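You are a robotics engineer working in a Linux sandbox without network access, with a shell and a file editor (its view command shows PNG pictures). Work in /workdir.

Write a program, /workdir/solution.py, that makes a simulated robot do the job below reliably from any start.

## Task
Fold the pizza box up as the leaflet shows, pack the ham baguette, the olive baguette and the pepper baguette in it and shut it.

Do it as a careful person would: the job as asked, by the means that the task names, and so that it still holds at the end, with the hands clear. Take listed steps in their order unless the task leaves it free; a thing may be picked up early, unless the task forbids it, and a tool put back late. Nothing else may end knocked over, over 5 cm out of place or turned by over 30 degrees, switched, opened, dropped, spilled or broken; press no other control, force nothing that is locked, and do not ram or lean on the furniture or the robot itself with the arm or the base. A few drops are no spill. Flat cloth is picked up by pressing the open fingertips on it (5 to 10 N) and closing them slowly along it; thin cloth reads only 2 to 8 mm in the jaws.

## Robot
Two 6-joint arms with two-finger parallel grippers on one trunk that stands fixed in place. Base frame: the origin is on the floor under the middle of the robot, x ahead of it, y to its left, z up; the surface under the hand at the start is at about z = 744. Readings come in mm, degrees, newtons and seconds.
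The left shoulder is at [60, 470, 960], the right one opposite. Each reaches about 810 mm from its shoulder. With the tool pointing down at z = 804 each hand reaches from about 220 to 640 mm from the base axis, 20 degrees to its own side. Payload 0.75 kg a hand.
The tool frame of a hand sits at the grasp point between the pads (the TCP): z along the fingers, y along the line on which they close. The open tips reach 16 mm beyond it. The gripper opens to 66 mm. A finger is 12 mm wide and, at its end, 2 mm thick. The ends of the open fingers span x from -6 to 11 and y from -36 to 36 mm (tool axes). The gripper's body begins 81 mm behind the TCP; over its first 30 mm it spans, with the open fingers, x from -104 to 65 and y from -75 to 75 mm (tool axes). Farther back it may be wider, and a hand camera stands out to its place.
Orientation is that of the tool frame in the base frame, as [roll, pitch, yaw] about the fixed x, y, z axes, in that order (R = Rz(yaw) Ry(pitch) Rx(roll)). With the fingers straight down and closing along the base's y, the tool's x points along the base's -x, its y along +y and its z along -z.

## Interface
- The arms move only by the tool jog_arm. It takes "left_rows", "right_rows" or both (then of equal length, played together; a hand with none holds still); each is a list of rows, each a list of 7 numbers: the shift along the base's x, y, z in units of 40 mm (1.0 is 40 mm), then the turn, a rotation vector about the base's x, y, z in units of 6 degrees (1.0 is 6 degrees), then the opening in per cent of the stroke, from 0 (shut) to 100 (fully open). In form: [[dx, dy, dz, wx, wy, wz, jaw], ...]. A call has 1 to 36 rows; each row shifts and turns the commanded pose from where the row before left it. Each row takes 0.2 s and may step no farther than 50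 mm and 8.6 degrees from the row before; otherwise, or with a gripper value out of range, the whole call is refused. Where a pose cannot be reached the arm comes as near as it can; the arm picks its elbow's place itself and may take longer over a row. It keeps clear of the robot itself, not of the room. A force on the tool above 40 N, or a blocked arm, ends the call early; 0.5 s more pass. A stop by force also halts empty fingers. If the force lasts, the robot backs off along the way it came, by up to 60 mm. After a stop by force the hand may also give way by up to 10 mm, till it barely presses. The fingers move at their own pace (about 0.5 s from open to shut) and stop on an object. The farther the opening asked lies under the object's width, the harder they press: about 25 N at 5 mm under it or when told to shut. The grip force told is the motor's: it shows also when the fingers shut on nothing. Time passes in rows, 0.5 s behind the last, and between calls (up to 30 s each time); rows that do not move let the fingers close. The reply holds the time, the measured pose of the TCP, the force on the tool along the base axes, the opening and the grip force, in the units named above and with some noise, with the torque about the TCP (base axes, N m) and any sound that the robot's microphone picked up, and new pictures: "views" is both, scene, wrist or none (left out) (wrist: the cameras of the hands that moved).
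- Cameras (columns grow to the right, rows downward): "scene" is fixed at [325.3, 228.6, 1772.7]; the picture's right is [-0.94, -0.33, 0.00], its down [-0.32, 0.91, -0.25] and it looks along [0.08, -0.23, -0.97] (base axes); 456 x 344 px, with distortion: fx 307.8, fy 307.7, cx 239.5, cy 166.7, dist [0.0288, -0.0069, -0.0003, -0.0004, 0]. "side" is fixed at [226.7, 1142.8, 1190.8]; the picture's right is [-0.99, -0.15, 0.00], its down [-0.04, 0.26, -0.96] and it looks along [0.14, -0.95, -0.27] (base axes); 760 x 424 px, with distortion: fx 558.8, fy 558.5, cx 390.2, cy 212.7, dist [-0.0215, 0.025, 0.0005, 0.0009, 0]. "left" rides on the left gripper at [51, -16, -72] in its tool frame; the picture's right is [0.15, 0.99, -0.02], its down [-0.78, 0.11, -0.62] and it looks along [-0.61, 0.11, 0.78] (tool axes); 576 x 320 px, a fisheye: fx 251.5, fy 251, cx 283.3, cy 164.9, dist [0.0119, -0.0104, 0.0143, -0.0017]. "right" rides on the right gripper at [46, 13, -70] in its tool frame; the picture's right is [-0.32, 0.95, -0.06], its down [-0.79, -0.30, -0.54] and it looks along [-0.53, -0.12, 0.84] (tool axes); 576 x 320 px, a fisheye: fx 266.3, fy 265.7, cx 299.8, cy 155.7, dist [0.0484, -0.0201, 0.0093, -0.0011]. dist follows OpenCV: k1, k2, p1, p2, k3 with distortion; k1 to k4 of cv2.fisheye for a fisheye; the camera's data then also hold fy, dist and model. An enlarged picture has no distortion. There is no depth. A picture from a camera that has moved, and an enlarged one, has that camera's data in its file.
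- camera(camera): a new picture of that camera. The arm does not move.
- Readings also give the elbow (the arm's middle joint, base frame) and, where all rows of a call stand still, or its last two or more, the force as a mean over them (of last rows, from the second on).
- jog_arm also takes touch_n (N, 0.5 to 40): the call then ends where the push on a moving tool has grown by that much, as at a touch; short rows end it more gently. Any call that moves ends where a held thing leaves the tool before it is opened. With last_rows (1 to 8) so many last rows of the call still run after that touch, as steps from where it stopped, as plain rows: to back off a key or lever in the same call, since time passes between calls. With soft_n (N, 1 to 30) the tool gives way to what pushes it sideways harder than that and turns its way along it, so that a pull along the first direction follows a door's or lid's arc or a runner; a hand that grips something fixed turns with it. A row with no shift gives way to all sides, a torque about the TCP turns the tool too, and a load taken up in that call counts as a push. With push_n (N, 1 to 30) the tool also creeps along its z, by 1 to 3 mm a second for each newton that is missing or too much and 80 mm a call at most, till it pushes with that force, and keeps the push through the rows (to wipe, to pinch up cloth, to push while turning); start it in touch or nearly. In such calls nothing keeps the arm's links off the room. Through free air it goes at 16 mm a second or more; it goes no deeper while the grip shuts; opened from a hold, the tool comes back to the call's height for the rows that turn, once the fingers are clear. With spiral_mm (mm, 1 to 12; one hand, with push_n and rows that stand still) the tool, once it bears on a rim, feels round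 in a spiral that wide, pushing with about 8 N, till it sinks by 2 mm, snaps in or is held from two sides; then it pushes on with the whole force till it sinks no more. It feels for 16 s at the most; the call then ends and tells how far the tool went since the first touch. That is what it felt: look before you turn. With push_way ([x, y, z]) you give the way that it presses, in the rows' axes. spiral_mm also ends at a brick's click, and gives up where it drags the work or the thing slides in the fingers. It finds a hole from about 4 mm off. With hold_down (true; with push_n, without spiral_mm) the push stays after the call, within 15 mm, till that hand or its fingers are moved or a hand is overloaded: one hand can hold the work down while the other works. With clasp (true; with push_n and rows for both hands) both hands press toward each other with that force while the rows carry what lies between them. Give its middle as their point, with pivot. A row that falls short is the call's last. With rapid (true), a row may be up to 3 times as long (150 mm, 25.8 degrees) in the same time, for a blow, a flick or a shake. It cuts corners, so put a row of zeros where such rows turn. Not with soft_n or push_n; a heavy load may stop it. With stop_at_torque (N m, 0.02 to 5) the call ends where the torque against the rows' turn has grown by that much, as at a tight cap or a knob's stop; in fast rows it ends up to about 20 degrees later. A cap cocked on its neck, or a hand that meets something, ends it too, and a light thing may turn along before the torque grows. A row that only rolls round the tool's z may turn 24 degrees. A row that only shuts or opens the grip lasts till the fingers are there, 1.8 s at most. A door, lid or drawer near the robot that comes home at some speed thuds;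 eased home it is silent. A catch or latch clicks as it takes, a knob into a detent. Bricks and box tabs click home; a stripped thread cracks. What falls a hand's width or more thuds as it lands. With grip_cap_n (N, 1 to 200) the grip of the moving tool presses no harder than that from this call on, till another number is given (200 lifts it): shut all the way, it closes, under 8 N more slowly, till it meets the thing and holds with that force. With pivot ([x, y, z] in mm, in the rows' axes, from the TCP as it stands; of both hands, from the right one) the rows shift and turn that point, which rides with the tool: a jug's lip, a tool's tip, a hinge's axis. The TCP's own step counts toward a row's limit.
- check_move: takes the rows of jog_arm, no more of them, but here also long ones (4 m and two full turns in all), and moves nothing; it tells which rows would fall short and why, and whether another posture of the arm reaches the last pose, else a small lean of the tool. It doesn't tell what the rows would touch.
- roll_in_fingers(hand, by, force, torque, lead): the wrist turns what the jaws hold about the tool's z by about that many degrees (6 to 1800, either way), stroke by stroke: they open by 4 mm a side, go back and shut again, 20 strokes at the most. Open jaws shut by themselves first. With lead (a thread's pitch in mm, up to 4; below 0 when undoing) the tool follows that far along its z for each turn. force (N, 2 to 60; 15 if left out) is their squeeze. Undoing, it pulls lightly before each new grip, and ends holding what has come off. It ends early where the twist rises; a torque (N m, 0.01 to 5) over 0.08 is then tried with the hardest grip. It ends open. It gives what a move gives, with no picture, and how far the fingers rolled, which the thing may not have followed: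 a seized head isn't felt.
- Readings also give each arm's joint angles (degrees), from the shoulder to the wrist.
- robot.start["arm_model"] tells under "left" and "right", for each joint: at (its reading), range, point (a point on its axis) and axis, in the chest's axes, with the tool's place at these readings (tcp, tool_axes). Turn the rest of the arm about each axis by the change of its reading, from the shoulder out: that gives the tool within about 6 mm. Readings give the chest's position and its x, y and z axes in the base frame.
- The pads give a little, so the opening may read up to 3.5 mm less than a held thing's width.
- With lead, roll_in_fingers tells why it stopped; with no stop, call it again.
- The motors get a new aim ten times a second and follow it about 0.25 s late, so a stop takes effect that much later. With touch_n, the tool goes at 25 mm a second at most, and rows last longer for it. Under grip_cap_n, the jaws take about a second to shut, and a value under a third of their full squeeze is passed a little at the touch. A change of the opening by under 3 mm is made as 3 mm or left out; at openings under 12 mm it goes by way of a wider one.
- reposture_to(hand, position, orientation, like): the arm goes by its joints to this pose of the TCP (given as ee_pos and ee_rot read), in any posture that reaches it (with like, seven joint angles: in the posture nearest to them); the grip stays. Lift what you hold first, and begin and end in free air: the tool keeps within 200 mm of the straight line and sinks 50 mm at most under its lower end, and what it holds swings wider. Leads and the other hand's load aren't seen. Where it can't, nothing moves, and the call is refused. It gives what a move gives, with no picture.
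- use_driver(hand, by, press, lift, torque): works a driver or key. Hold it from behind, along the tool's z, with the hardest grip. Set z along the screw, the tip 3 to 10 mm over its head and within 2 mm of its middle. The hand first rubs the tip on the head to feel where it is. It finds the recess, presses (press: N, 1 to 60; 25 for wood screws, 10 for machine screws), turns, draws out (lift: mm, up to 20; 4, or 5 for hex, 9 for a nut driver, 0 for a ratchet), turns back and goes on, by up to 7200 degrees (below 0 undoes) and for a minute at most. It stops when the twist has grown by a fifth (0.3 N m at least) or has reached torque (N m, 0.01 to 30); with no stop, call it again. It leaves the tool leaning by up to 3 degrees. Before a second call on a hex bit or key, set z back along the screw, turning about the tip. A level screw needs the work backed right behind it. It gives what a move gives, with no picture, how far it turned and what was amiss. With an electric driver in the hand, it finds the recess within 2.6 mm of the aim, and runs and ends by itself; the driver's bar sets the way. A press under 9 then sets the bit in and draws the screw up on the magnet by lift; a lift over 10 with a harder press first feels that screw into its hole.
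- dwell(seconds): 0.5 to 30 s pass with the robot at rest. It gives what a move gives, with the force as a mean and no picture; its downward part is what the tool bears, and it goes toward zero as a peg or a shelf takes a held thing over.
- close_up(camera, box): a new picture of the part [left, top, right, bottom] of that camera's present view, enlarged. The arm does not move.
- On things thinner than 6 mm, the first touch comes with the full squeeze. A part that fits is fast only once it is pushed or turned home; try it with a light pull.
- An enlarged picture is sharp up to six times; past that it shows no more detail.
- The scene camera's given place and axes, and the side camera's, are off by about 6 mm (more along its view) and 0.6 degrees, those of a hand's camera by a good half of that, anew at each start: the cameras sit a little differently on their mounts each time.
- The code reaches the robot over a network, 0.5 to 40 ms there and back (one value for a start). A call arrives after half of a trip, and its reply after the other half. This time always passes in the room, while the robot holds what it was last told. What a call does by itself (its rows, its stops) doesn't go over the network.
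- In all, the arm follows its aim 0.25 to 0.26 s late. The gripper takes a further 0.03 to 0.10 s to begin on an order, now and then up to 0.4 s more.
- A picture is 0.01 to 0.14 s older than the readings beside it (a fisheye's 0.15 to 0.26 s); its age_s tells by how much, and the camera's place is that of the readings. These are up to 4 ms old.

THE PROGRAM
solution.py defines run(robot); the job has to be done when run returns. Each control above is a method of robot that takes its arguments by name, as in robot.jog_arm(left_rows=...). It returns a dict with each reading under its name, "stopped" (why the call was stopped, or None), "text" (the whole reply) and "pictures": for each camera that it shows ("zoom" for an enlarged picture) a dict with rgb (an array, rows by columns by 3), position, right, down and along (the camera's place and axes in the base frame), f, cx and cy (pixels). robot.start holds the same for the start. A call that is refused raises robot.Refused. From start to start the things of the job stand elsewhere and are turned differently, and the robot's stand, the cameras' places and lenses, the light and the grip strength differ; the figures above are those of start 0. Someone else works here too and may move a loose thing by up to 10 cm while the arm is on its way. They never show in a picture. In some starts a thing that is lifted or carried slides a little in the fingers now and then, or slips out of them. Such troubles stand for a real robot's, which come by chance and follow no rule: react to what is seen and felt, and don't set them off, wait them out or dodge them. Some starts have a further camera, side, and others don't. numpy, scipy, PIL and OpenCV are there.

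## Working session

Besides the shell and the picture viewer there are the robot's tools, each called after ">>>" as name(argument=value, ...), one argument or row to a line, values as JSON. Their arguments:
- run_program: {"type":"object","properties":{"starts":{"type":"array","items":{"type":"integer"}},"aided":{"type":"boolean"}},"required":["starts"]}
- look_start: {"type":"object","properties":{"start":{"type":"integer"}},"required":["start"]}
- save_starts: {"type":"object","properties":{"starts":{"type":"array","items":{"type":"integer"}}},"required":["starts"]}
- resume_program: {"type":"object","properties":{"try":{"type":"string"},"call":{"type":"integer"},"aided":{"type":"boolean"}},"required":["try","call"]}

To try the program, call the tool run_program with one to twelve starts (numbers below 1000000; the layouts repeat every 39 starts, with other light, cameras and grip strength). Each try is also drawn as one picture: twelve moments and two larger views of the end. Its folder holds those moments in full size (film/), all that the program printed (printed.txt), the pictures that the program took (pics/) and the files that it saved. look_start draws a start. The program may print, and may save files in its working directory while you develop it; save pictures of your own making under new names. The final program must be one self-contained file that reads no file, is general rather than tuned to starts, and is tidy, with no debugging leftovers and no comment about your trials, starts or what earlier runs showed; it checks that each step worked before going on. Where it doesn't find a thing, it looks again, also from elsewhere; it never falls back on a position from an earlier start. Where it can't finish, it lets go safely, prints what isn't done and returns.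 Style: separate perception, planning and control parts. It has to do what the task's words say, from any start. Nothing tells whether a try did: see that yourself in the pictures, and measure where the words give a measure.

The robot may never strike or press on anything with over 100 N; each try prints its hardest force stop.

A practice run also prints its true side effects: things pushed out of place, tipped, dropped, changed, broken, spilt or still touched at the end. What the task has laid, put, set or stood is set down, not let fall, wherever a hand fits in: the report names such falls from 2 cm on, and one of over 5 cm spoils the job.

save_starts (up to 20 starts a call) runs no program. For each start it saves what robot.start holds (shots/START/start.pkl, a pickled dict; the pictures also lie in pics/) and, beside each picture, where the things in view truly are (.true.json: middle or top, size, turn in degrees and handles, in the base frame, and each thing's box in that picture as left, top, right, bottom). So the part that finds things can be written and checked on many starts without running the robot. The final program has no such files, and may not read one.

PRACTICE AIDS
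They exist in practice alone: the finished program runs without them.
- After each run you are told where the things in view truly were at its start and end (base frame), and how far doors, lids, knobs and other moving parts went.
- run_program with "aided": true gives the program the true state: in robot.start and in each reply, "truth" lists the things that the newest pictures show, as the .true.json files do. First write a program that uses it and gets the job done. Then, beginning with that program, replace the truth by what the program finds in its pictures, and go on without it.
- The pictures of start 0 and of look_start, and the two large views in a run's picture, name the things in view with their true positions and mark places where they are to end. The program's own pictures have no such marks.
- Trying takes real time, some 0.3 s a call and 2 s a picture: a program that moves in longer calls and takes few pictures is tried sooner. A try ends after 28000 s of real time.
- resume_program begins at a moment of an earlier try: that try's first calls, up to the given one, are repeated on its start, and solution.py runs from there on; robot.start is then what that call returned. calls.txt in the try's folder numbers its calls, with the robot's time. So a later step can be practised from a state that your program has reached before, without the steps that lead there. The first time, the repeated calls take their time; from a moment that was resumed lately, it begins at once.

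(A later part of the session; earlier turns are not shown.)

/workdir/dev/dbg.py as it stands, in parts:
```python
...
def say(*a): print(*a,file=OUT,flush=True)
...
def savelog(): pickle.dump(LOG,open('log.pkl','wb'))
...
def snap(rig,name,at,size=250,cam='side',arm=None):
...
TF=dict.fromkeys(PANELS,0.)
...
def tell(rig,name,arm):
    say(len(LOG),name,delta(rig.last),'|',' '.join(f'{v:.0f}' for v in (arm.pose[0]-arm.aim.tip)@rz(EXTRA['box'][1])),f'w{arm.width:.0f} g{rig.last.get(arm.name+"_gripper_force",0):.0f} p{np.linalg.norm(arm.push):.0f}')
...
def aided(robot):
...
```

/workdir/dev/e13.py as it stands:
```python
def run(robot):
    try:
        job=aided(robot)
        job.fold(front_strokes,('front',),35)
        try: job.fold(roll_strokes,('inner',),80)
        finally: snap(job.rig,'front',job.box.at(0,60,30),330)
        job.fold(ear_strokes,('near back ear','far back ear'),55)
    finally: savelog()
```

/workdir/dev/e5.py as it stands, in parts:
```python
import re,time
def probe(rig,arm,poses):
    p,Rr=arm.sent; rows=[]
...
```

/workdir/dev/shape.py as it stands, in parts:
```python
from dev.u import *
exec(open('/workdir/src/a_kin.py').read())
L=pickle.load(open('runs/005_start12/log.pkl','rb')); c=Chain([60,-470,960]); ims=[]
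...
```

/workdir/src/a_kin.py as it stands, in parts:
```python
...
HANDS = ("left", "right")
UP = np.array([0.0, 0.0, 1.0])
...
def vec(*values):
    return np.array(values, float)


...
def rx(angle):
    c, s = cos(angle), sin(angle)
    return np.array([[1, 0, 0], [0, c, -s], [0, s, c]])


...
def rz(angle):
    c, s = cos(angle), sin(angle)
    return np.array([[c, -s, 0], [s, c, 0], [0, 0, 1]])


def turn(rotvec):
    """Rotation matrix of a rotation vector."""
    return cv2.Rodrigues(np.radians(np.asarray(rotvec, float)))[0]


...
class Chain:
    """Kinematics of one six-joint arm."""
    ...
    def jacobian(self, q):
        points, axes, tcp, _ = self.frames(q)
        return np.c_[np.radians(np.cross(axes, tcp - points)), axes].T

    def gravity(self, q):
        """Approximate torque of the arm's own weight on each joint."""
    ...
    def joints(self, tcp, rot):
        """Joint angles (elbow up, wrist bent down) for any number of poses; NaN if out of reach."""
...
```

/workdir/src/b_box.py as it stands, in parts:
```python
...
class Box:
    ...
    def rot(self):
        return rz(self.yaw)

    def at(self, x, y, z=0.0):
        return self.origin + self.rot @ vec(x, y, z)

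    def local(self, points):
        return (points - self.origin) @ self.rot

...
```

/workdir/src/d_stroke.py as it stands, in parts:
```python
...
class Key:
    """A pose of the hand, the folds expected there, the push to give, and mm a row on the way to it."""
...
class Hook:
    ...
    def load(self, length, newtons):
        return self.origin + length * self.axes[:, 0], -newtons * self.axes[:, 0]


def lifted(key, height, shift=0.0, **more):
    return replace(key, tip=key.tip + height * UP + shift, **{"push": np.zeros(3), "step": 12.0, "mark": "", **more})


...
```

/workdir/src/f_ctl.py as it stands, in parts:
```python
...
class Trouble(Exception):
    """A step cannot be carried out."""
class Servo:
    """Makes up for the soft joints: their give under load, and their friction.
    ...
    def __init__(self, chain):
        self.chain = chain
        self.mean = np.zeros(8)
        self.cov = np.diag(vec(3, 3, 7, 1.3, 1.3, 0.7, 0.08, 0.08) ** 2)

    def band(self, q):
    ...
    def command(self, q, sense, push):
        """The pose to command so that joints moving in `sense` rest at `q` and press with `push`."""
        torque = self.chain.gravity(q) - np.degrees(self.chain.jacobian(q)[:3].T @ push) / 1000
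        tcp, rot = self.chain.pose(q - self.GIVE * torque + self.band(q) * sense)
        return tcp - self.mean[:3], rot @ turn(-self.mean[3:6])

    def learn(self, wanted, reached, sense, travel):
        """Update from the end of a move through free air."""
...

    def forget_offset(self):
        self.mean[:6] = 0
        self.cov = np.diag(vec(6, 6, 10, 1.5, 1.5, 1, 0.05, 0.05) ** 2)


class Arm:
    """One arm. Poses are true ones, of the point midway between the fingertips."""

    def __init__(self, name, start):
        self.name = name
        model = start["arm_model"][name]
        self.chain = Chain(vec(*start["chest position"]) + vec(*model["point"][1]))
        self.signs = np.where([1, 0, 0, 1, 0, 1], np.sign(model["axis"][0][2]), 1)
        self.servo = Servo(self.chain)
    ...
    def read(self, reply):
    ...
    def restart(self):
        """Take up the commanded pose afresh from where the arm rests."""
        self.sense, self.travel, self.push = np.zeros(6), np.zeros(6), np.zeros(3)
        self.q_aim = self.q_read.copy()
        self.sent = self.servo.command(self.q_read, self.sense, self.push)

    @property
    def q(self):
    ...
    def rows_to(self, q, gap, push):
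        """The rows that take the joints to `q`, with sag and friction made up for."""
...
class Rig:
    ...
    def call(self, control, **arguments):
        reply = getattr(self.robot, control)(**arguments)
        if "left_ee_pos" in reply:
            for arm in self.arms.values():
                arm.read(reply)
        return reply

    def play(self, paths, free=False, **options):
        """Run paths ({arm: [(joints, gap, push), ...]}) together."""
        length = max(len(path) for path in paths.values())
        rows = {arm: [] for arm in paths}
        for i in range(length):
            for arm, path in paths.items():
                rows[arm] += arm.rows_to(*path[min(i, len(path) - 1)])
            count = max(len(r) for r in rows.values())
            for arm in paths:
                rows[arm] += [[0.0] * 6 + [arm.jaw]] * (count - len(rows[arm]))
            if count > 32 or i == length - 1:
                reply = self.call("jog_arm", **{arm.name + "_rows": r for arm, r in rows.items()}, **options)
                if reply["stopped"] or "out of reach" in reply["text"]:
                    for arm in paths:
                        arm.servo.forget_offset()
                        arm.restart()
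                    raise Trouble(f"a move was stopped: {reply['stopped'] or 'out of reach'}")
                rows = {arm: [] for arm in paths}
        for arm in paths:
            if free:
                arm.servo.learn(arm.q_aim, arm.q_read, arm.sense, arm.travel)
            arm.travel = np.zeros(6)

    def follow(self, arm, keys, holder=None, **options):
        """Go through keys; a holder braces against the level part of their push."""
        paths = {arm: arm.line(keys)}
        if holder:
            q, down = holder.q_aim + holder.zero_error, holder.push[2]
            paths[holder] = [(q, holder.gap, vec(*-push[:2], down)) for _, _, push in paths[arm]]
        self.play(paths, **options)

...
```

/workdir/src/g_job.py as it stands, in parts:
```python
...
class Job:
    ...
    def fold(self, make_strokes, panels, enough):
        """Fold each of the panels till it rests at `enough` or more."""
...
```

```bash
cd /workdir && cat > /tmp/a.py <<'E'
import sys,pickle,glob
exec(''.join(open(f).read() for f in sorted(glob.glob('/workdir/src/[a-f]_*.py'))))
np.set_printoptions(precision=2,suppress=True,linewidth=170)
for h in HANDS:
  c=Chain([60,470 if h=='left' else -470,960]); T=[];G=[];D=[];Q=[]
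  for r in('029','031','032'):
    L=pickle.load(open(glob.glob(f'/workdir/runs/{r}*/log.pkl')[0],'rb')); m=L[-3]['st'][h]['mean']
    for e in L[:-1]:
        s=e['st'][h]
        if h+'_contact_force' not in e: continue
        q=s['q_read']; J=c.jacobian(q); t=np.degrees(J[:3].T@vec(*e[h+'_contact_force']))/1000+J[3:].T@vec(*e[h+'_wrist_torque'])
        qc=c.joints(s['sent'][0]+m[:3],s['sent'][1]@turn(m[3:6]))
        if np.isfinite(qc).all(): T.append(t);G.append(c.gravity(q));D.append(qc-q);Q.append(q)
  T,G,D=map(np.array,(T,G,D)); P=D*0
  for j in range(6):
    A=np.c_[T[:,j],G[:,j],np.ones(len(T))]; x=np.linalg.lstsq(A,D[:,j],rcond=1e-6)[0]; P[:,j]=A@x; print(h,j,x,'sd',D[:,j].std().round(2),(D[:,j]-A@x).std().round(2))
  E=np.array([c.jacobian(q)@d for q,d in zip(Q,D-P)]); print('fit',E.std(0))
  E=np.array([c.jacobian(q)@d for q,d in zip(Q,D+Servo.GIVE*(G+T*[1,1,1,1,1,0]))]); print('nom',E.mean(0),E.std(0))
E
./py /tmp/a.py
```

```text
left 0 [-0.36  0.   -0.05] sd 0.77 0.3
left 1 [-0.21  0.17 -2.16] sd 1.41 0.77
left 2 [-0.14  0.06 -0.42] sd 0.67 0.33
left 3 [-0.7   0.03 -0.02] sd 0.62 0.27
left 4 [-0.01  0.27 -0.1 ] sd 0.43 0.43
left 5 [-3.15  1.26  0.03] sd 0.39 0.32
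fit [3.63 2.65 8.02 0.87 0.57 0.38]
nom [-1.87  3.52 -8.65  0.94  0.45 -0.04] [ 4.9   3.81 10.2   1.16  0.92  0.46]
right 0 [-0.26  0.    0.09] sd 0.55 0.25
right 1 [-0.29 -0.06 -0.74] sd 1.75 0.78
right 2 [-0.14 -0.09  0.09] sd 0.59 0.25
right 3 [-0.6  -0.6  -0.02] sd 0.51 0.32
right 4 [-0.09  0.55  0.08] sd 0.4 0.32
right 5 [-1.18  1.79 -0.18] sd 0.37 0.35
fit [3.42 2.08 7.34 0.64 0.74 0.39]
nom [-4.23 -1.77 -8.27 -0.62  0.78  0.24] [4.5  2.34 8.87 0.79 0.96 0.43]
```

```bash
cd /workdir && python3 - <<'E'
p='src/f_ctl.py'; s=open(p).read()
a=s.index('    def forget_offset'); b=s.index('class Arm:')
s=s[:a].rstrip()+'\n\n\n'+s[b:]
s=s.replace('''        self.cov = np.diag(vec(3, 3, 7, 1.3, 1.3, 0.7, 0.08, 0.08) ** 2)
''','''        self.cov = np.diag(vec(2.5, 2.5, 6, 1.2, 1.2, 0.6, 0.08, 0.08) ** 2)
''')
s=s.replace('''        self.sent = self.servo.command(self.q_read, self.sense, self.push)
''','''        self.sent = self.servo.command(self.q_read, self.sense, self.push)
        self.servo.cov = self.servo.cov + np.diag(vec(2, 2, 3.5, 0.5, 0.5, 0.4, 0, 0) ** 2)
''')
a=s.index('    def play('); b=s.index('    def follow(')
s=s[:a]+'''    def play(self, paths, free=False, carrying=False, **options):
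        """Run paths ({arm: [(joints, gap, push), ...]}) together."""
        length = max(len(path) for path in paths.values())
        done = 0
        while done < length:
            rows, steps = {arm: [] for arm in paths}, []
            while done < length and len(steps) <= 32:
                for arm, path in paths.items():
                    rows[arm] += arm.rows_to(*path[min(done, len(path) - 1)])
                steps += [done] * (max(len(r) for r in rows.values()) - len(steps))
                for arm in paths:
                    rows[arm] += [[0.0] * 6 + [arm.jaw]] * (len(steps) - len(rows[arm]))
                done += 1
            reply = self.call("jog_arm", **{arm.name + "_rows": r for arm, r in rows.items()}, **options)
            stopped = reply["stopped"]
            if stopped:
                for arm in paths:
                    arm.restart()
                if carrying or "held thing" not in stopped:
                    raise Trouble(stopped)
                done = steps[max(int(re.search(r"row (\\d+)|$", stopped)[1] or 0) - 2, 0)]
            elif "out of reach" in reply["text"]:
                raise Trouble("a pose is out of reach")
        for arm in paths:
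            if free:
                arm.servo.learn(arm.q_aim, arm.q_read, arm.sense, arm.travel)
            arm.travel = np.zeros(6)

'''+s[b:]
open(p,'w').write(s)
p='src/a_kin.py'; s=open(p).read()
s='import re\n'+s
open(p,'w').write(s)
E
RES=033:69 ./mk dev/e13.py && T=30 ./dry | cut -c1-100 | head -1
```

```text
dry ok 103 calls 81 s
```

```bash
cd /workdir && python3 - <<'E'
p='src/f_ctl.py'; s=open(p).read()
s=s.replace("        done = 0\n","        done = stops = 0\n").replace('''                if carrying or "held thing" not in stopped:''','''                stops += 1
                if carrying or stops > 6 or "held thing" not in stopped:''')
open(p,'w').write(s)
E
RES=033:69 ./mk dev/e13.py
```

```text
(no output)
```

>>> resume_program(
  try="033_start12",
  call=69,
  aided=true,
)

```text
start 12: the program crashed; ended at 230 s after 24 calls; force stops 0; side effects: order box is still touched; picture: runs/036_start12/film.png
truly, at the start (base frame, mm): pizza box middle [404.0, -52.0, 733.0], turned -177.0 degrees; ham baguette middle [377.0, 336.0, 745.0], turned 61.0 degrees; pizza box inside top [404.0, -53.0, 734.0], turned -177.0 degrees; olive baguette middle [536.0, 302.0, 745.0], turned -81.0 degrees; pepper baguette middle [449.0, 300.0, 745.0], turned -126.0 degrees; pizza box right side middle [289.0, -58.0, 733.0], turned to 0.0 degrees (shut 90.0, open 0.0); pizza box right front ear middle [281.0, 64.0, 733.0], turned to -0.0 degrees (shut 90.0, open 0.0); pizza box right back ear middle [296.0, -178.0, 733.0], turned to 0.0 degrees (shut 90.0, open 0.0); baking tray middle [466.0, 314.0, 737.0], turned 85.0 degrees; pizza box front wall middle [397.0, 69.0, 733.0], turned to -0.0 degrees (shut 90.0, open 0.0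); pizza box back wall middle [411.0, -172.0, 733.0], turned to -0.0 degrees (shut 90.0, open 0.0); pizza box wall top middle [395.0, 96.0, 733.0], turned to -0.0 degrees (shut 90.0, open 0.0); pizza box inner wall middle [394.0, 123.0, 733.0], turned to 0.0 degrees (shut 90.0, open 0.0); pizza box left side middle [519.0, -45.0, 733.0], turned to 0.0 degrees (shut 90.0, open 0.0); pizza box right lid wing middle [313.0, -297.0, 733.0], turned to 0.0 degrees (shut 90.0, open 0.0); pizza box left front ear middle [512.0, 78.0, 733.0], turned to -0.0 degrees (shut 90.0, open 0.0)
truly, at the end (base frame, mm): pizza box middle [356.0, -89.0, 733.0], turned -173.0 degrees; ham baguette middle [377.0, 336.0, 745.0], turned 61.0 degrees; pizza box inside top [356.0, -91.0, 734.0], turned -173.0 degrees; olive baguette middle [536.0, 302.0, 745.0], turned -81.0 degrees; pepper baguette middle [449.0, 300.0, 745.0], turned -126.0 degrees; pizza box inner wall middle [343.0, 15.0, 791.0], turned to 34.8 degrees (shut 90.0, open 0.0); pizza box back wall middle [370.0, -209.0, 733.0], turned to 0.0 degrees (shut 90.0, open 0.0); pizza box wall top middle [341.0, 35.0, 774.0], turned to 57.4 degrees (shut 90.0, open 0.0); pizza box right back ear middle [271.0, -219.0, 756.0], turned to -12.7 degrees (shut 90.0, open 0.0); pizza box front wall middle [343.0, 22.0, 752.0], turned to 51.7 degrees (shut 90.0, open 0.0); pizza box right front ear middle [281.0, -1.0, 758.0], turned to 84.4 degrees (shut 90.0, open 0.0); pizza box right side middle [263.0, -100.0, 757.0], turned to 86.2 degrees (shut 90.0, open 0.0); pizza box left front ear middle [406.0, 12.0, 756.0], turned to 87.9 degrees (shut 90.0, open 0.0); pizza box left back ear middle [476.0, -190.0, 757.0], turned to -38.8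 degrees (shut 90.0, open 0.0); pizza box left side middle [446.0, -78.0, 757.0], turned to 90.7 degrees (shut 90.0, open 0.0); pizza box lid middle [383.0, -324.0, 733.0], turned to -0.0 degrees (shut 90.0, open 0.0)
truly, parts that move: pizza box right side turns from 90 (shut) to 0 (open) degrees: 0 at the start, 0 to 91.6 on the way, 86.2 at the end; pizza box right front ear turns from 90 (shut) to 0 (open) degrees: -0 at the start, -0 to 107.6 on the way, 84.4 at the end; pizza box right back ear turns from 90 (shut) to 0 (open) degrees: 0 at the start, -12.7 to 0 on the way, -12.7 at the end; pizza box front wall turns from 90 (shut) to 0 (open) degrees: -0 at the start, -0 to 93.3 on the way, 51.7 at the end; pizza box back wall turns from 90 (shut) to 0 (open) degrees: -0 at the start, -0 to 0.2 on the way, 0 at the end; pizza box wall top turns from 90 (shut) to 0 (open) degrees: -0 at the start, -0 to 98.8 on the way, 57.4 at the end; pizza box inner wall turns from 90 (shut) to 0 (open) degrees: 0 at the start, 0 to 70.2 on the way, 34.8 at the end; pizza box left side turns from 90 (shut) to 0 (open) degrees: 0 at the start, 0 to 90.8 on the way, 90.7 at the end
Traceback (most recent call last):
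  File "solution.py", line 1155, in run
    try: job.fold(roll_strokes,('inner',),80)
         ~~~~~~~~^^^^^^^^^^^^^^^^^^^^^^^^^^^^
  File "solution.py", line 1048, in fold
    raise Trouble(f"the {left[0]} panel does not stay folded")
<run_path>.Trouble: the inner panel does not stay folded
```

```bash
cd /workdir && ./last 1 700 | grep -v "^ plan\|touch\|rolled"
```

```text
runs/036_start12
74 up t207 box=357,-89,6 Rs=78 Ls=82 Rfe=93 Lfe=92 Rbe=-13 Lbe=-39 fw=91 wt=18 iw=5 | -0 2 -1 w63 g0 p4
75 rim t208 Rfe=106 Lfe=117 fw=93 wt=49 iw=10 | 1 2 -2 w40 g0 p8
76 rim t209 Rs=82 Lfe=105 wt=62 | 0 0 0 w25 g2 p12
77 crease t210 wt=64 | 0 -1 3 w23 g2 p16
82 crease t219 Rs=92 Ls=91 Rfe=97 Lfe=90 fw=88 wt=96 | 0 2 -5 w24 g4 p21
83 inner t220 Rfe=93 fw=90 | -1 3 -7 w41 g1 p10
 # 84 ['stopped in row 2 (left hand): the held thing left the tool; the commanded pose is now the measured one']
85 inner t223 Rfe=90 wt=99 iw=34 | -0 5 -10 w37 g2 p10
86 inner t224 iw=44 | -0 3 -5 w29 g2 p7
87 inner t225 iw=58 | -0 2 -4 w22 g9 p4
88 inner t226 box=356,-89,7 wt=94 iw=66 | -1 -1 -0 w19 g25 p0
89 squeeze t227 | -1 -1 0 w19 g25 p0
90 down t228 wt=91 iw=70 | -1 -1 -1 w18 g33 p20
91 open t229 iw=63 | -2 1 -1 w31 g1 p0
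92 end t230 Rs=86 Rfe=84 Lfe=88 fw=52 wt=57 iw=35 | 0 2 -2 w30 g0 p0
93 front box 356,-89,7 Rs=86.2 Ls=90.7 Rfe=84.4 Lfe=87.9 Rbe=-12.7 Lbe=-38.8 fw=51.7 wt=57.4 iw=34.8
    try: job.fold(roll_strokes,('inner',),80)
         ~~~~~~~~^^^^^^^^^^^^^^^^^^^^^^^^^^^^
  File "solution.py", line 1048, in fold
    raise Trouble(f"the {left[0]} panel does not stay folded")
<run_path>.Trouble: the inner panel does not stay folded
```

```bash
cd /workdir && cat > dev/e15.py <<'E'
def run(robot):
    try:
        job=aided(robot); rig=job.rig; L,R=rig.arms.values(); b=job.box; a=L.aim
        say(b.local(a.tip)); snap(rig,'r',0,cam='right'); snap(rig,'l',0,cam='left')
        for dz,gap,f in ((0,24,0),(-5,26,0),(-11,28,0),(-11,20,0),(-11,0,0),(-11,0,5),(-11,0,10),(-11,0,0),(-11,0,-10)):
            rig.follow(L,[replace(a,tip=a.tip+dz*UP,gap=gap,push=f*UP,step=3)],R); tell(rig,f'd{dz} g{gap} f{f}',L)
        snap(rig,'r',0,cam='right'); snap(rig,'l',0,cam='left')
    finally: savelog()
E
RES=036:89 ./mk dev/e15.py && T=30 ./dry | head -1
```

```text
dry ok 98 calls 8 s
```

>>> resume_program(
  try="036_start12",
  call=89,
  aided=true,
)

```text
start 12: the program ran to its end; ended at 237 s after 13 calls; force stops 0; side effects: order box is still touched; order box front is still touched; order box inner is still touched; picture: runs/037_start12/film.png
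truly, at the start (base frame, mm): pizza box middle [404.0, -52.0, 733.0], turned -177.0 degrees; ham baguette middle [377.0, 336.0, 745.0], turned 61.0 degrees; pizza box inside top [404.0, -53.0, 734.0], turned -177.0 degrees; olive baguette middle [536.0, 302.0, 745.0], turned -81.0 degrees; pepper baguette middle [449.0, 300.0, 745.0], turned -126.0 degrees; pizza box right side middle [289.0, -58.0, 733.0], turned to 0.0 degrees (shut 90.0, open 0.0); pizza box right front ear middle [281.0, 64.0, 733.0], turned to -0.0 degrees (shut 90.0, open 0.0); pizza box right back ear middle [296.0, -178.0, 733.0], turned to 0.0 degrees (shut 90.0, open 0.0); baking tray middle [466.0, 314.0, 737.0], turned 85.0 degrees; pizza box front wall middle [397.0, 69.0, 733.0], turned to -0.0 degrees (shut 90.0, open 0.0); pizza box back wall middle [411.0, -172.0, 733.0], turned to -0.0 degrees (shut 90.0, open 0.0); pizza box wall top middle [395.0, 96.0, 733.0], turned to -0.0 degrees (shut 90.0, open 0.0); pizza box inner wall middle [394.0, 123.0, 733.0], turned to 0.0 degrees (shut 90.0, open 0.0); pizza box left side middle [519.0, -45.0, 733.0], turned to 0.0 degrees (shut 90.0, open 0.0); pizza box right lid wing middle [313.0, -297.0, 733.0], turned to 0.0 degrees (shut 90.0, open 0.0); pizza box left front ear middle [512.0, 78.0, 733.0], turned to -0.0 degrees (shut 90.0, open 0.0)
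truly, at the end (base frame, mm): pizza box middle [358.0, -92.0, 733.0], turned -175.0 degrees; ham baguette middle [377.0, 336.0, 745.0], turned 61.0 degrees; pizza box inside top [358.0, -94.0, 734.0], turned -175.0 degrees; olive baguette middle [536.0, 302.0, 745.0], turned -81.0 degrees; pepper baguette middle [449.0, 300.0, 745.0], turned -126.0 degrees; pizza box front wall middle [349.0, 4.0, 757.0], turned to 90.0 degrees (shut 90.0, open 0.0); pizza box inner wall middle [349.0, -2.0, 759.0], turned to 110.3 degrees (shut 90.0, open 0.0); pizza box wall top middle [349.0, 1.0, 782.0], turned to 69.8 degrees (shut 90.0, open 0.0); pizza box right front ear middle [287.0, -5.0, 757.0], turned to 89.6 degrees (shut 90.0, open 0.0); pizza box back wall middle [369.0, -212.0, 733.0], turned to 0.0 degrees (shut 90.0, open 0.0); pizza box left front ear middle [411.0, 7.0, 756.0], turned to 89.6 degrees (shut 90.0, open 0.0); pizza box right back ear middle [272.0, -220.0, 756.0], turned to -12.6 degrees (shut 90.0, open 0.0); pizza box right side middle [266.0, -101.0, 757.0], turned to 88.8 degrees (shut 90.0, open 0.0); pizza box left side middle [449.0, -83.0, 757.0], turned to 90.8 degrees (shut 90.0, open 0.0); pizza box left back ear middle [476.0, -195.0, 757.0], turned to -38.8 degrees (shut 90.0, open 0.0); pizza box lid middle [380.0, -327.0, 733.0], turned to -0.0 degrees (shut 90.0, open 0.0)
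truly, parts that move: pizza box right side turns from 90 (shut) to 0 (open) degrees: 0 at the start, 0 to 91.6 on the way, 88.8 at the end; pizza box right front ear turns from 90 (shut) to 0 (open) degrees: -0 at the start, -0 to 107.6 on the way, 89.6 at the end; pizza box right back ear turns from 90 (shut) to 0 (open) degrees: 0 at the start, -12.7 to 0 on the way, -12.6 at the end; pizza box front wall turns from 90 (shut) to 0 (open) degrees: -0 at the start, -0 to 93.3 on the way, 90 at the end; pizza box back wall turns from 90 (shut) to 0 (open) degrees: -0 at the start, -0 to 0.2 on the way, 0 at the end; pizza box wall top turns from 90 (shut) to 0 (open) degrees: -0 at the start, -0 to 98.8 on the way, 69.8 at the end; pizza box inner wall turns from 90 (shut) to 0 (open) degrees: 0 at the start, 0 to 110.3 on the way, 110.3 at the end; pizza box left side turns from 90 (shut) to 0 (open) degrees: 0 at the start, 0 to 90.8 on the way, 90.8 at the end
```

```bash
cd /workdir && ./last 2 576
```

```text
runs/037_start12
[-16.9 91.9 21.3]
90 r box 356,-89,7 Rs=91.3 Ls=90.8 Rfe=89.6 Lfe=89.6 Rbe=-12.7 Lbe=-38.8 fw=88.7 wt=93.4 iw=67
91 l box 356,-89,7 Rs=91.3 Ls=90.8 Rfe=89.6 Lfe=89.6 Rbe=-12.7 Lbe=-38.8 fw=88.7 wt=93.3 iw=67
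92 d0 g24 f0 box=356,-89,7 Rs=91 Ls=91 Rfe=90 Lfe=90 Rbe=-13 Lbe=-39 fw=88 wt=90 iw=66 | -2 -0 1 w25 g2 p0
93 d-5 g26 f0 wt=95 | -2 -0 1 w25 g2 p0
94 d-11 g28 f0 iw=62 | -1 -3 -1 w28 g1 p0
95 d-11 g20 f0 wt=91 iw=70 | -1 -3 -1 w22 g16 p0
96 d-11 g0 f0 box=357,-90,6 Rs=89 wt=74 iw=95 | 1 -1 -1 w16 g22 p0
97 d-11 g0 f5 box=358,-92,6 fw=90 wt=70 iw=110 | 3 1 -1 w8 g31 p5
98 d-11 g0 f10 box=358,-92,5 | 3 1 -1 w8 g30 p10
99 d-11 g0 f0 | 3 1 -1 w8 g31 p0
100 d-11 g0 f-10 | 3 1 -2 w8 g31 p10
101 r box 358,-92,5 Rs=88.8 Ls=90.8 Rfe=89.6 Lfe=89.6 Rbe=-12.6 Lbe=-38.8 fw=90 wt=69.8 iw=110
102 l box 358,-92,5 Rs=88.8 Ls=90.8 Rfe=89.6 Lfe=89.6 Rbe=-12.6 Lbe=-38.8 fw=90 wt=69.8 iw=110
```

View /tmp/m.png

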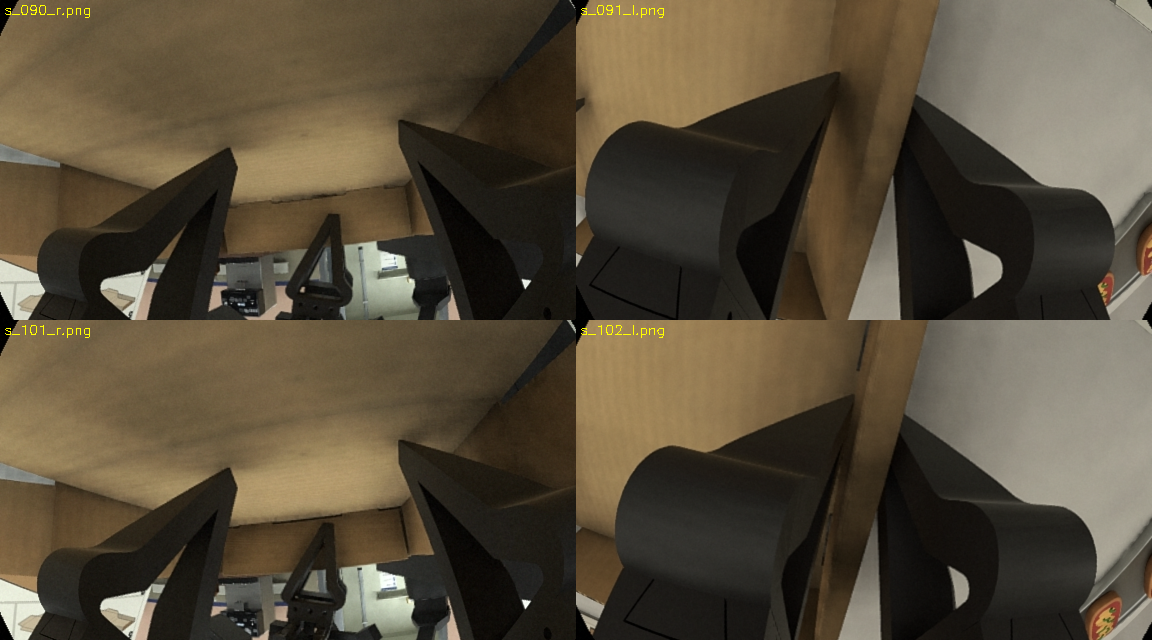

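```bash
cd /workdir && cat > dev/e15.py <<'E'
def run(robot):
    try:
        job=aided(robot); rig=job.rig; L,R=rig.arms.values(); b=job.box; a=L.aim
        for dz,gap,f in ((0,11,0),(0,14,0),(0,18,0),(0,26,0)):
            rig.follow(L,[replace(a,tip=a.tip+dz*UP,gap=gap,push=f*UP,step=8)],R); tell(rig,f'd{dz} g{gap} f{f}',L)
        snap(rig,'r',0,cam='right'); snap(rig,'l',0,cam='left')
    finally: savelog()
E
RES=037:97 ./mk dev/e15.py && T=30 ./dry | head -1
```

```text
dry ok 101 calls 3 s
```

>>> resume_program(
  try="037_start12",
  call=97,
  aided=true,
)

```text
start 12: the program ran to its end; ended at 239 s after 6 calls; force stops 0; side effects: order box is still touched; picture: runs/038_start12/film.png
truly, at the start (base frame, mm): pizza box middle [404.0, -52.0, 733.0], turned -177.0 degrees; ham baguette middle [377.0, 336.0, 745.0], turned 61.0 degrees; pizza box inside top [404.0, -53.0, 734.0], turned -177.0 degrees; olive baguette middle [536.0, 302.0, 745.0], turned -81.0 degrees; pepper baguette middle [449.0, 300.0, 745.0], turned -126.0 degrees; pizza box right side middle [289.0, -58.0, 733.0], turned to 0.0 degrees (shut 90.0, open 0.0); pizza box right front ear middle [281.0, 64.0, 733.0], turned to -0.0 degrees (shut 90.0, open 0.0); pizza box right back ear middle [296.0, -178.0, 733.0], turned to 0.0 degrees (shut 90.0, open 0.0); baking tray middle [466.0, 314.0, 737.0], turned 85.0 degrees; pizza box front wall middle [397.0, 69.0, 733.0], turned to -0.0 degrees (shut 90.0, open 0.0); pizza box back wall middle [411.0, -172.0, 733.0], turned to -0.0 degrees (shut 90.0, open 0.0); pizza box wall top middle [395.0, 96.0, 733.0], turned to -0.0 degrees (shut 90.0, open 0.0); pizza box inner wall middle [394.0, 123.0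, 733.0], turned to 0.0 degrees (shut 90.0, open 0.0); pizza box left side middle [519.0, -45.0, 733.0], turned to 0.0 degrees (shut 90.0, open 0.0); pizza box right lid wing middle [313.0, -297.0, 733.0], turned to 0.0 degrees (shut 90.0, open 0.0); pizza box left front ear middle [512.0, 78.0, 733.0], turned to -0.0 degrees (shut 90.0, open 0.0)
truly, at the end (base frame, mm): pizza box middle [358.0, -92.0, 733.0], turned -174.0 degrees; ham baguette middle [377.0, 336.0, 745.0], turned 61.0 degrees; pizza box inside top [358.0, -93.0, 734.0], turned -174.0 degrees; olive baguette middle [536.0, 302.0, 745.0], turned -81.0 degrees; pepper baguette middle [449.0, 300.0, 745.0], turned -126.0 degrees; pizza box front wall middle [348.0, 4.0, 757.0], turned to 89.8 degrees (shut 90.0, open 0.0); pizza box inner wall middle [349.0, -3.0, 759.0], turned to 108.4 degrees (shut 90.0, open 0.0); pizza box wall top middle [349.0, 1.0, 782.0], turned to 69.7 degrees (shut 90.0, open 0.0); pizza box right front ear middle [286.0, -5.0, 757.0], turned to 89.6 degrees (shut 90.0, open 0.0); pizza box back wall middle [369.0, -212.0, 733.0], turned to 0.0 degrees (shut 90.0, open 0.0); pizza box right back ear middle [272.0, -220.0, 756.0], turned to -12.6 degrees (shut 90.0, open 0.0); pizza box right side middle [266.0, -101.0, 757.0], turned to 88.7 degrees (shut 90.0, open 0.0); pizza box left side middle [448.0, -83.0, 757.0], turned to 90.8 degrees (shut 90.0, open 0.0); pizza box left back ear middle [476.0, -195.0, 757.0], turned to -38.8 degrees (shut 90.0, open 0.0); pizza box lid middle [380.0, -327.0, 733.0], turned to -0.0 degrees (shut 90.0, open 0.0); pizza box right lid wing middle [275.0, -340.0, 733.0], turned to 0.0 degrees (shut 90.0, open 0.0)
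truly, parts that move: pizza box right side turns from 90 (shut) to 0 (open) degrees: 0 at the start, 0 to 91.3 on the way, 88.7 at the end; pizza box right front ear turns from 90 (shut) to 0 (open) degrees: -0 at the start, -0 to 89.6 on the way, 89.6 at the end; pizza box right back ear turns from 90 (shut) to 0 (open) degrees: 0 at the start, -12.7 to 0 on the way, -12.6 at the end; pizza box front wall turns from 90 (shut) to 0 (open) degrees: -0 at the start, -0 to 90 on the way, 89.8 at the end; pizza box back wall turns from 90 (shut) to 0 (open) degrees: -0 at the start, -0 to 0.2 on the way, 0 at the end; pizza box wall top turns from 90 (shut) to 0 (open) degrees: -0 at the start, -0 to 96.4 on the way, 69.7 at the end; pizza box inner wall turns from 90 (shut) to 0 (open) degrees: 0 at the start, 0 to 110.3 on the way, 108.4 at the end; pizza box left side turns from 90 (shut) to 0 (open) degrees: 0 at the start, 0 to 90.8 on the way, 90.8 at the end
```

```bash
cd /workdir && ./last 2 576
```

```text
runs/038_start12
98 d0 g11 f0 box=358,-92,6 Rs=89 Ls=91 Rbe=-13 Lbe=-39 fw=90 wt=70 iw=108 | 3 1 -2 w12 g0 p0
99 d0 g14 f0 | 3 -0 -2 w14 g0 p0
100 d0 g18 f0 | 3 -1 -2 w18 g0 p0
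101 d0 g26 f0 | 2 0 -3 w26 g0 p0
102 r box 358,-92,6 Rs=88.7 Ls=90.8 Rfe=89.6 Rbe=-12.6 Lbe=-38.8 fw=89.8 wt=69.7 iw=108
103 l box 358,-92,6 Rs=88.7 Ls=90.8 Rfe=89.6 Rbe=-12.6 Lbe=-38.8 fw=89.8 wt=69.7 iw=108
```

```bash
cd /workdir && cat > dev/e15.py <<'E'
def run(robot):
    try:
        job=aided(robot); rig=job.rig; L,R=rig.arms.values(); b=job.box; a=L.aim
        k=Key(b.at(0,92,52),rz(-60)@a.rot,0)
        rig.follow(L,[lifted(a,55),lifted(k,14),lifted(k,4)],R); tell(rig,'over',L)
        for f in (2,5,8,12,16,20):
            rig.follow(L,[replace(k,tip=k.tip-f/10*UP,push=-f*UP,step=2)],R); tell(rig,f'f{f}',L)
        rig.follow(L,[lifted(k,55)],R); tell(rig,'off',L)
        snap(rig,'r',0,cam='right')
        job.look()
        job.fold(ear_strokes,('near back ear','far back ear'),55)
    finally: savelog()
E
RES=038:101 ./mk dev/e15.py && T=30 ./dry | head -1
```

```text
dry ok 125 calls 65 s
```

>>> resume_program(
  try="038_start12",
  call=101,
  aided=true,
)

```text
start 12: the program ran to its end; ended at 325 s after 25 calls; force stops 0; side effects: order box is still touched; picture: runs/039_start12/film.png
truly, at the start (base frame, mm): pizza box middle [404.0, -52.0, 733.0], turned -177.0 degrees; ham baguette middle [377.0, 336.0, 745.0], turned 61.0 degrees; pizza box inside top [404.0, -53.0, 734.0], turned -177.0 degrees; olive baguette middle [536.0, 302.0, 745.0], turned -81.0 degrees; pepper baguette middle [449.0, 300.0, 745.0], turned -126.0 degrees; pizza box right side middle [289.0, -58.0, 733.0], turned to 0.0 degrees (shut 90.0, open 0.0); pizza box right front ear middle [281.0, 64.0, 733.0], turned to -0.0 degrees (shut 90.0, open 0.0); pizza box right back ear middle [296.0, -178.0, 733.0], turned to 0.0 degrees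 (shut 90.0, open 0.0); baking tray middle [466.0, 314.0, 737.0], turned 85.0 degrees; pizza box front wall middle [397.0, 69.0, 733.0], turned to -0.0 degrees (shut 90.0, open 0.0); pizza box back wall middle [411.0, -172.0, 733.0], turned to -0.0 degrees (shut 90.0, open 0.0); pizza box wall top middle [395.0, 96.0, 733.0], turned to -0.0 degrees (shut 90.0, open 0.0); pizza box inner wall middle [394.0, 123.0, 733.0], turned to 0.0 degrees (shut 90.0, open 0.0); pizza box left side middle [519.0, -45.0, 733.0], turned to 0.0 degrees (shut 90.0, open 0.0); pizza box right lid wing middle [313.0, -297.0, 733.0], turned to 0.0 degrees (shut 90.0, open 0.0); pizza box left front ear middle [512.0, 78.0, 733.0], turned to -0.0 degrees (shut 90.0, open 0.0)
truly, at the end (base frame, mm): pizza box middle [357.0, -94.0, 733.0], turned -175.0 degrees; ham baguette middle [377.0, 336.0, 745.0], turned 61.0 degrees; pizza box inside top [357.0, -96.0, 734.0], turned -175.0 degrees; olive baguette middle [536.0, 302.0, 745.0], turned -81.0 degrees; pepper baguette middle [449.0, 300.0, 745.0], turned -126.0 degrees; pizza box inner wall middle [349.0, -6.0, 759.0], turned to 106.0 degrees (shut 90.0, open 0.0); pizza box right back ear middle [300.0, -199.0, 757.0], turned to 76.3 degrees (shut 90.0, open 0.0); pizza box front wall middle [348.0, 2.0, 757.0], turned to 89.6 degrees (shut 90.0, open 0.0); pizza box wall top middle [348.0, -1.0, 782.0], turned to 70.0 degrees (shut 90.0, open 0.0); pizza box left side middle [448.0, -86.0, 757.0], turned to 88.3 degrees (shut 90.0, open 0.0); pizza box back wall middle [367.0, -214.0, 733.0], turned to 0.4 degrees (shut 90.0, open 0.0); pizza box right side middle [265.0, -102.0, 757.0], turned to 88.2 degrees (shut 90.0, open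 0.0); pizza box left back ear middle [432.0, -189.0, 757.0], turned to 73.2 degrees (shut 90.0, open 0.0); pizza box right lid wing middle [272.0, -342.0, 733.0], turned to 0.0 degrees (shut 90.0, open 0.0); pizza box lid middle [377.0, -329.0, 733.0], turned to -0.5 degrees (shut 90.0, open 0.0); pizza box left lid wing middle [483.0, -323.0, 733.0], turned to 0.0 degrees (shut 90.0, open 0.0)
truly, parts that move: pizza box right side turns from 90 (shut) to 0 (open) degrees: 0 at the start, 0 to 88.8 on the way, 88.2 at the end; pizza box right front ear turns from 90 (shut) to 0 (open) degrees: -0 at the start, -0 to 89.8 on the way, 89.8 at the end; pizza box right back ear turns from 90 (shut) to 0 (open) degrees: 0 at the start, -12.6 to 131.5 on the way, 76.3 at the end; pizza box front wall turns from 90 (shut) to 0 (open) degrees: -0 at the start, -0 to 90 on the way, 89.6 at the end; pizza box back wall turns from 90 (shut) to 0 (open) degrees: -0 at the start, -0 to 0.4 on the way, 0.4 at the end; pizza box wall top turns from 90 (shut) to 0 (open) degrees: -0 at the start, -0 to 70.1 on the way, 70 at the end; pizza box inner wall turns from 90 (shut) to 0 (open) degrees: 0 at the start, 0 to 110.3 on the way, 106 at the end; pizza box left side turns from 90 (shut) to 0 (open) degrees: 0 at the start, 0 to 90.8 on the way, 88.3 at the end
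```

```bash
cd /workdir && ./last 2 576
```

```text
runs/039_start12
102 over box=358,-92,6 Rs=89 Ls=91 Rfe=90 Rbe=-13 Lbe=-39 fw=90 wt=70 iw=108 | -0 2 -3 w0 g25 p0
103 f2 | -0 1 1 w0 g25 p2
104 f5 | -0 2 2 w0 g25 p5
105 f8 | -0 1 2 w0 g26 p8
106 f12 | -0 1 2 w0 g25 p12
107 f16 | -0 2 2 w0 g25 p16
108 f20 | 0 1 3 w0 g25 p20
109 off | -2 2 -6 w0 g25 p0
110 r box 358,-92,6 Rs=88.6 Ls=90.8 Rfe=89.6 Rbe=-12.6 Lbe=-38.8 fw=89.7 wt=69.8 iw=108
 plan near back ear P=1 0.2s 3.3 [358. -92.] 6 right sc0 [-101. -124.] hold [25. 33.] [ 0. -0.3]
 plan far back ear P=1 0.2s 3.1 [358. -92.] 6 right sc0 [ 114. -118.] hold [0. 0.] [ 0.4 -0.2]
 plan near back ear P=750 5.5s 3.3 [358. -92.] 6 right sc0 [-101. -124.] hold [25. 33.] [ 0. -0.3]
 plan far back ear P=750 4.1s 3.1 [358. -92.] 6 right sc0 [ 114. -118.] hold [0. 0.] [ 0.4 -0.2]
116 crease t280 box=358,-94,5 Ls=88 Lbe=126 | -1 -1 -2 w37 g1 p0
117 crease t286 | -1 -1 -2 w37 g0 p0
118 end t289 Lbe=73 | 0 -2 -2 w40 g0 p0
 plan near back ear P=1 0.3s 3.4 [358. -94.] 5 right sc0 [-101. -124.] hold [25. 33.] [ 0. -0.3]
 plan near back ear P=756 5.2s 3.4 [358. -94.] 5 right sc0 [-101. -124.] hold [25. 33.] [ 0. -0.3]
124 crease t316 box=357,-94,5 Rbe=131 iw=106 | 1 -2 -1 w36 g0 p0
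125 crease t322 | 0 -2 -1 w36 g0 p0
126 end t325 Rbe=76 | 2 -0 -1 w39 g0 p0
```

```bash
cd /workdir && cat > dev/e15.py <<'E'
def run(robot):
    try:
        job=aided(robot); rig=job.rig; L,R=rig.arms.values(); b=job.box; a=L.aim
        for cap,f,t in ((15,0,0),(10,-8,0),(10,-8,-4),(7,-8,-4),(7,-8,0),(5,-8,0),(4,-8,0),(3,-8,0),(2,-8,0)):
            rig.follow(L,[replace(a,rot=b.rot@rx(-t)@b.rot.T@a.rot,gap=0,push=f*UP,step=8)],R,grip_cap_n=cap); rig.call('dwell',seconds=2); tell(rig,f'c{cap} f{f} t{t} {TF["rim"]} {TF["inner"]}',L)
        snap(rig,'r',0,cam='right'); snap(rig,'l',0,cam='left')
    finally: savelog()
E
RES=037:97 ./mk dev/e15.py && T=30 ./dry | head -1
```

```text
dry ok 115 calls 24 s
```

>>> resume_program(
  try="037_start12",
  call=97,
  aided=true,
)

```text
start 12: the program ran to its end; ended at 264 s after 20 calls; force stops 0; side effects: order box is still touched; order box front is still touched; order box inner is still touched; picture: runs/040_start12/film.png
truly, at the start (base frame, mm): pizza box middle [404.0, -52.0, 733.0], turned -177.0 degrees; ham baguette middle [377.0, 336.0, 745.0], turned 61.0 degrees; pizza box inside top [404.0, -53.0, 734.0], turned -177.0 degrees; olive baguette middle [536.0, 302.0, 745.0], turned -81.0 degrees; pepper baguette middle [449.0, 300.0, 745.0], turned -126.0 degrees; pizza box right side middle [289.0, -58.0, 733.0], turned to 0.0 degrees (shut 90.0, open 0.0); pizza box right front ear middle [281.0, 64.0, 733.0], turned to -0.0 degrees (shut 90.0, open 0.0); pizza box right back ear middle [296.0, -178.0, 733.0], turned to 0.0 degrees (shut 90.0, open 0.0); baking tray middle [466.0, 314.0, 737.0], turned 85.0 degrees; pizza box front wall middle [397.0, 69.0, 733.0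], turned to -0.0 degrees (shut 90.0, open 0.0); pizza box back wall middle [411.0, -172.0, 733.0], turned to -0.0 degrees (shut 90.0, open 0.0); pizza box wall top middle [395.0, 96.0, 733.0], turned to -0.0 degrees (shut 90.0, open 0.0); pizza box inner wall middle [394.0, 123.0, 733.0], turned to 0.0 degrees (shut 90.0, open 0.0); pizza box left side middle [519.0, -45.0, 733.0], turned to 0.0 degrees (shut 90.0, open 0.0); pizza box right lid wing middle [313.0, -297.0, 733.0], turned to 0.0 degrees (shut 90.0, open 0.0); pizza box left front ear middle [512.0, 78.0, 733.0], turned to -0.0 degrees (shut 90.0, open 0.0)
truly, at the end (base frame, mm): pizza box middle [356.0, -91.0, 733.0], turned -174.0 degrees; ham baguette middle [377.0, 336.0, 745.0], turned 61.0 degrees; pizza box inside top [356.0, -92.0, 734.0], turned -174.0 degrees; olive baguette middle [536.0, 302.0, 745.0], turned -81.0 degrees; pepper baguette middle [449.0, 300.0, 745.0], turned -126.0 degrees; pizza box front wall middle [346.0, 5.0, 757.0], turned to 89.6 degrees (shut 90.0, open 0.0); pizza box inner wall middle [347.0, -1.0, 758.0], turned to 100.8 degrees (shut 90.0, open 0.0); pizza box wall top middle [346.0, 2.0, 781.0], turned to 79.6 degrees (shut 90.0, open 0.0); pizza box right front ear middle [284.0, -5.0, 757.0], turned to 89.6 degrees (shut 90.0, open 0.0); pizza box back wall middle [369.0, -211.0, 733.0], turned to 0.0 degrees (shut 90.0, open 0.0); pizza box right back ear middle [272.0, -220.0, 756.0], turned to -12.6 degrees (shut 90.0, open 0.0); pizza box right side middle [265.0, -101.0, 757.0], turned to 88.8 degrees (shut 90.0, open 0.0); pizza box left back ear middle [476.0, -193.0, 757.0], turned to -38.8 degrees (shut 90.0, open 0.0); pizza box left side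 middle [447.0, -81.0, 757.0], turned to 90.8 degrees (shut 90.0, open 0.0); pizza box lid middle [382.0, -326.0, 733.0], turned to -0.0 degrees (shut 90.0, open 0.0); pizza box right lid wing middle [277.0, -340.0, 733.0], turned to 0.0 degrees (shut 90.0, open 0.0)
truly, parts that move: pizza box right side turns from 90 (shut) to 0 (open) degrees: 0 at the start, 0 to 88.8 on the way, 88.8 at the end; pizza box right front ear turns from 90 (shut) to 0 (open) degrees: -0 at the start, -0 to 89.9 on the way, 89.6 at the end; pizza box right back ear turns from 90 (shut) to 0 (open) degrees: 0 at the start, -12.6 to 0 on the way, -12.6 at the end; pizza box front wall turns from 90 (shut) to 0 (open) degrees: -0 at the start, -0 to 90.4 on the way, 89.6 at the end; pizza box back wall turns from 90 (shut) to 0 (open) degrees: -0 at the start, -0 to -0 on the way, 0 at the end; pizza box wall top turns from 90 (shut) to 0 (open) degrees: -0 at the start, -0 to 79.6 on the way, 79.6 at the end; pizza box inner wall turns from 90 (shut) to 0 (open) degrees: 0 at the start, 0 to 110.3 on the way, 100.8 at the end; pizza box left side turns from 90 (shut) to 0 (open) degrees: 0 at the start, 0 to 90.8 on the way, 90.8 at the end
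```

```bash
cd /workdir && ./last 2 576
```

```text
runs/040_start12
99 c15 f0 t0 70 110.1 box=358,-92,6 Rs=89 Ls=91 Rfe=90 Rbe=-13 Lbe=-39 fw=90 wt=70 iw=110 | 3 1 -1 w9 g17 p0
101 c10 f-8 t0 76 104.3 wt=76 iw=104 | 3 1 -2 w9 g11 p8
 # 102 ['heard: click, click']
103 c10 f-8 t-4 79.6 100.9 wt=80 iw=101 | 3 2 -2 w9 g12 p8
105 c7 f-8 t-4 79.6 100.9 | 3 2 -2 w9 g7 p8
107 c7 f-8 t0 79.6 100.8 box=357,-91,6 | 1 2 -3 w9 g6 p8
109 c5 f-8 t0 79.6 100.8 | 1 2 -3 w9 g6 p8
111 c4 f-8 t0 79.6 100.8 | 1 2 -3 w9 g6 p8
113 c3 f-8 t0 79.6 100.8 box=356,-91,6 | 0 2 -3 w9 g4 p8
115 c2 f-8 t0 79.6 100.8 | 0 3 -3 w9 g4 p8
116 r box 356,-91,6 Rs=88.8 Ls=90.8 Rfe=89.6 Rbe=-12.6 Lbe=-38.8 fw=89.6 wt=79.6 iw=101
117 l box 356,-91,6 Rs=88.8 Ls=90.8 Rfe=89.6 Rbe=-12.6 Lbe=-38.8 fw=89.6 wt=79.6 iw=101
```

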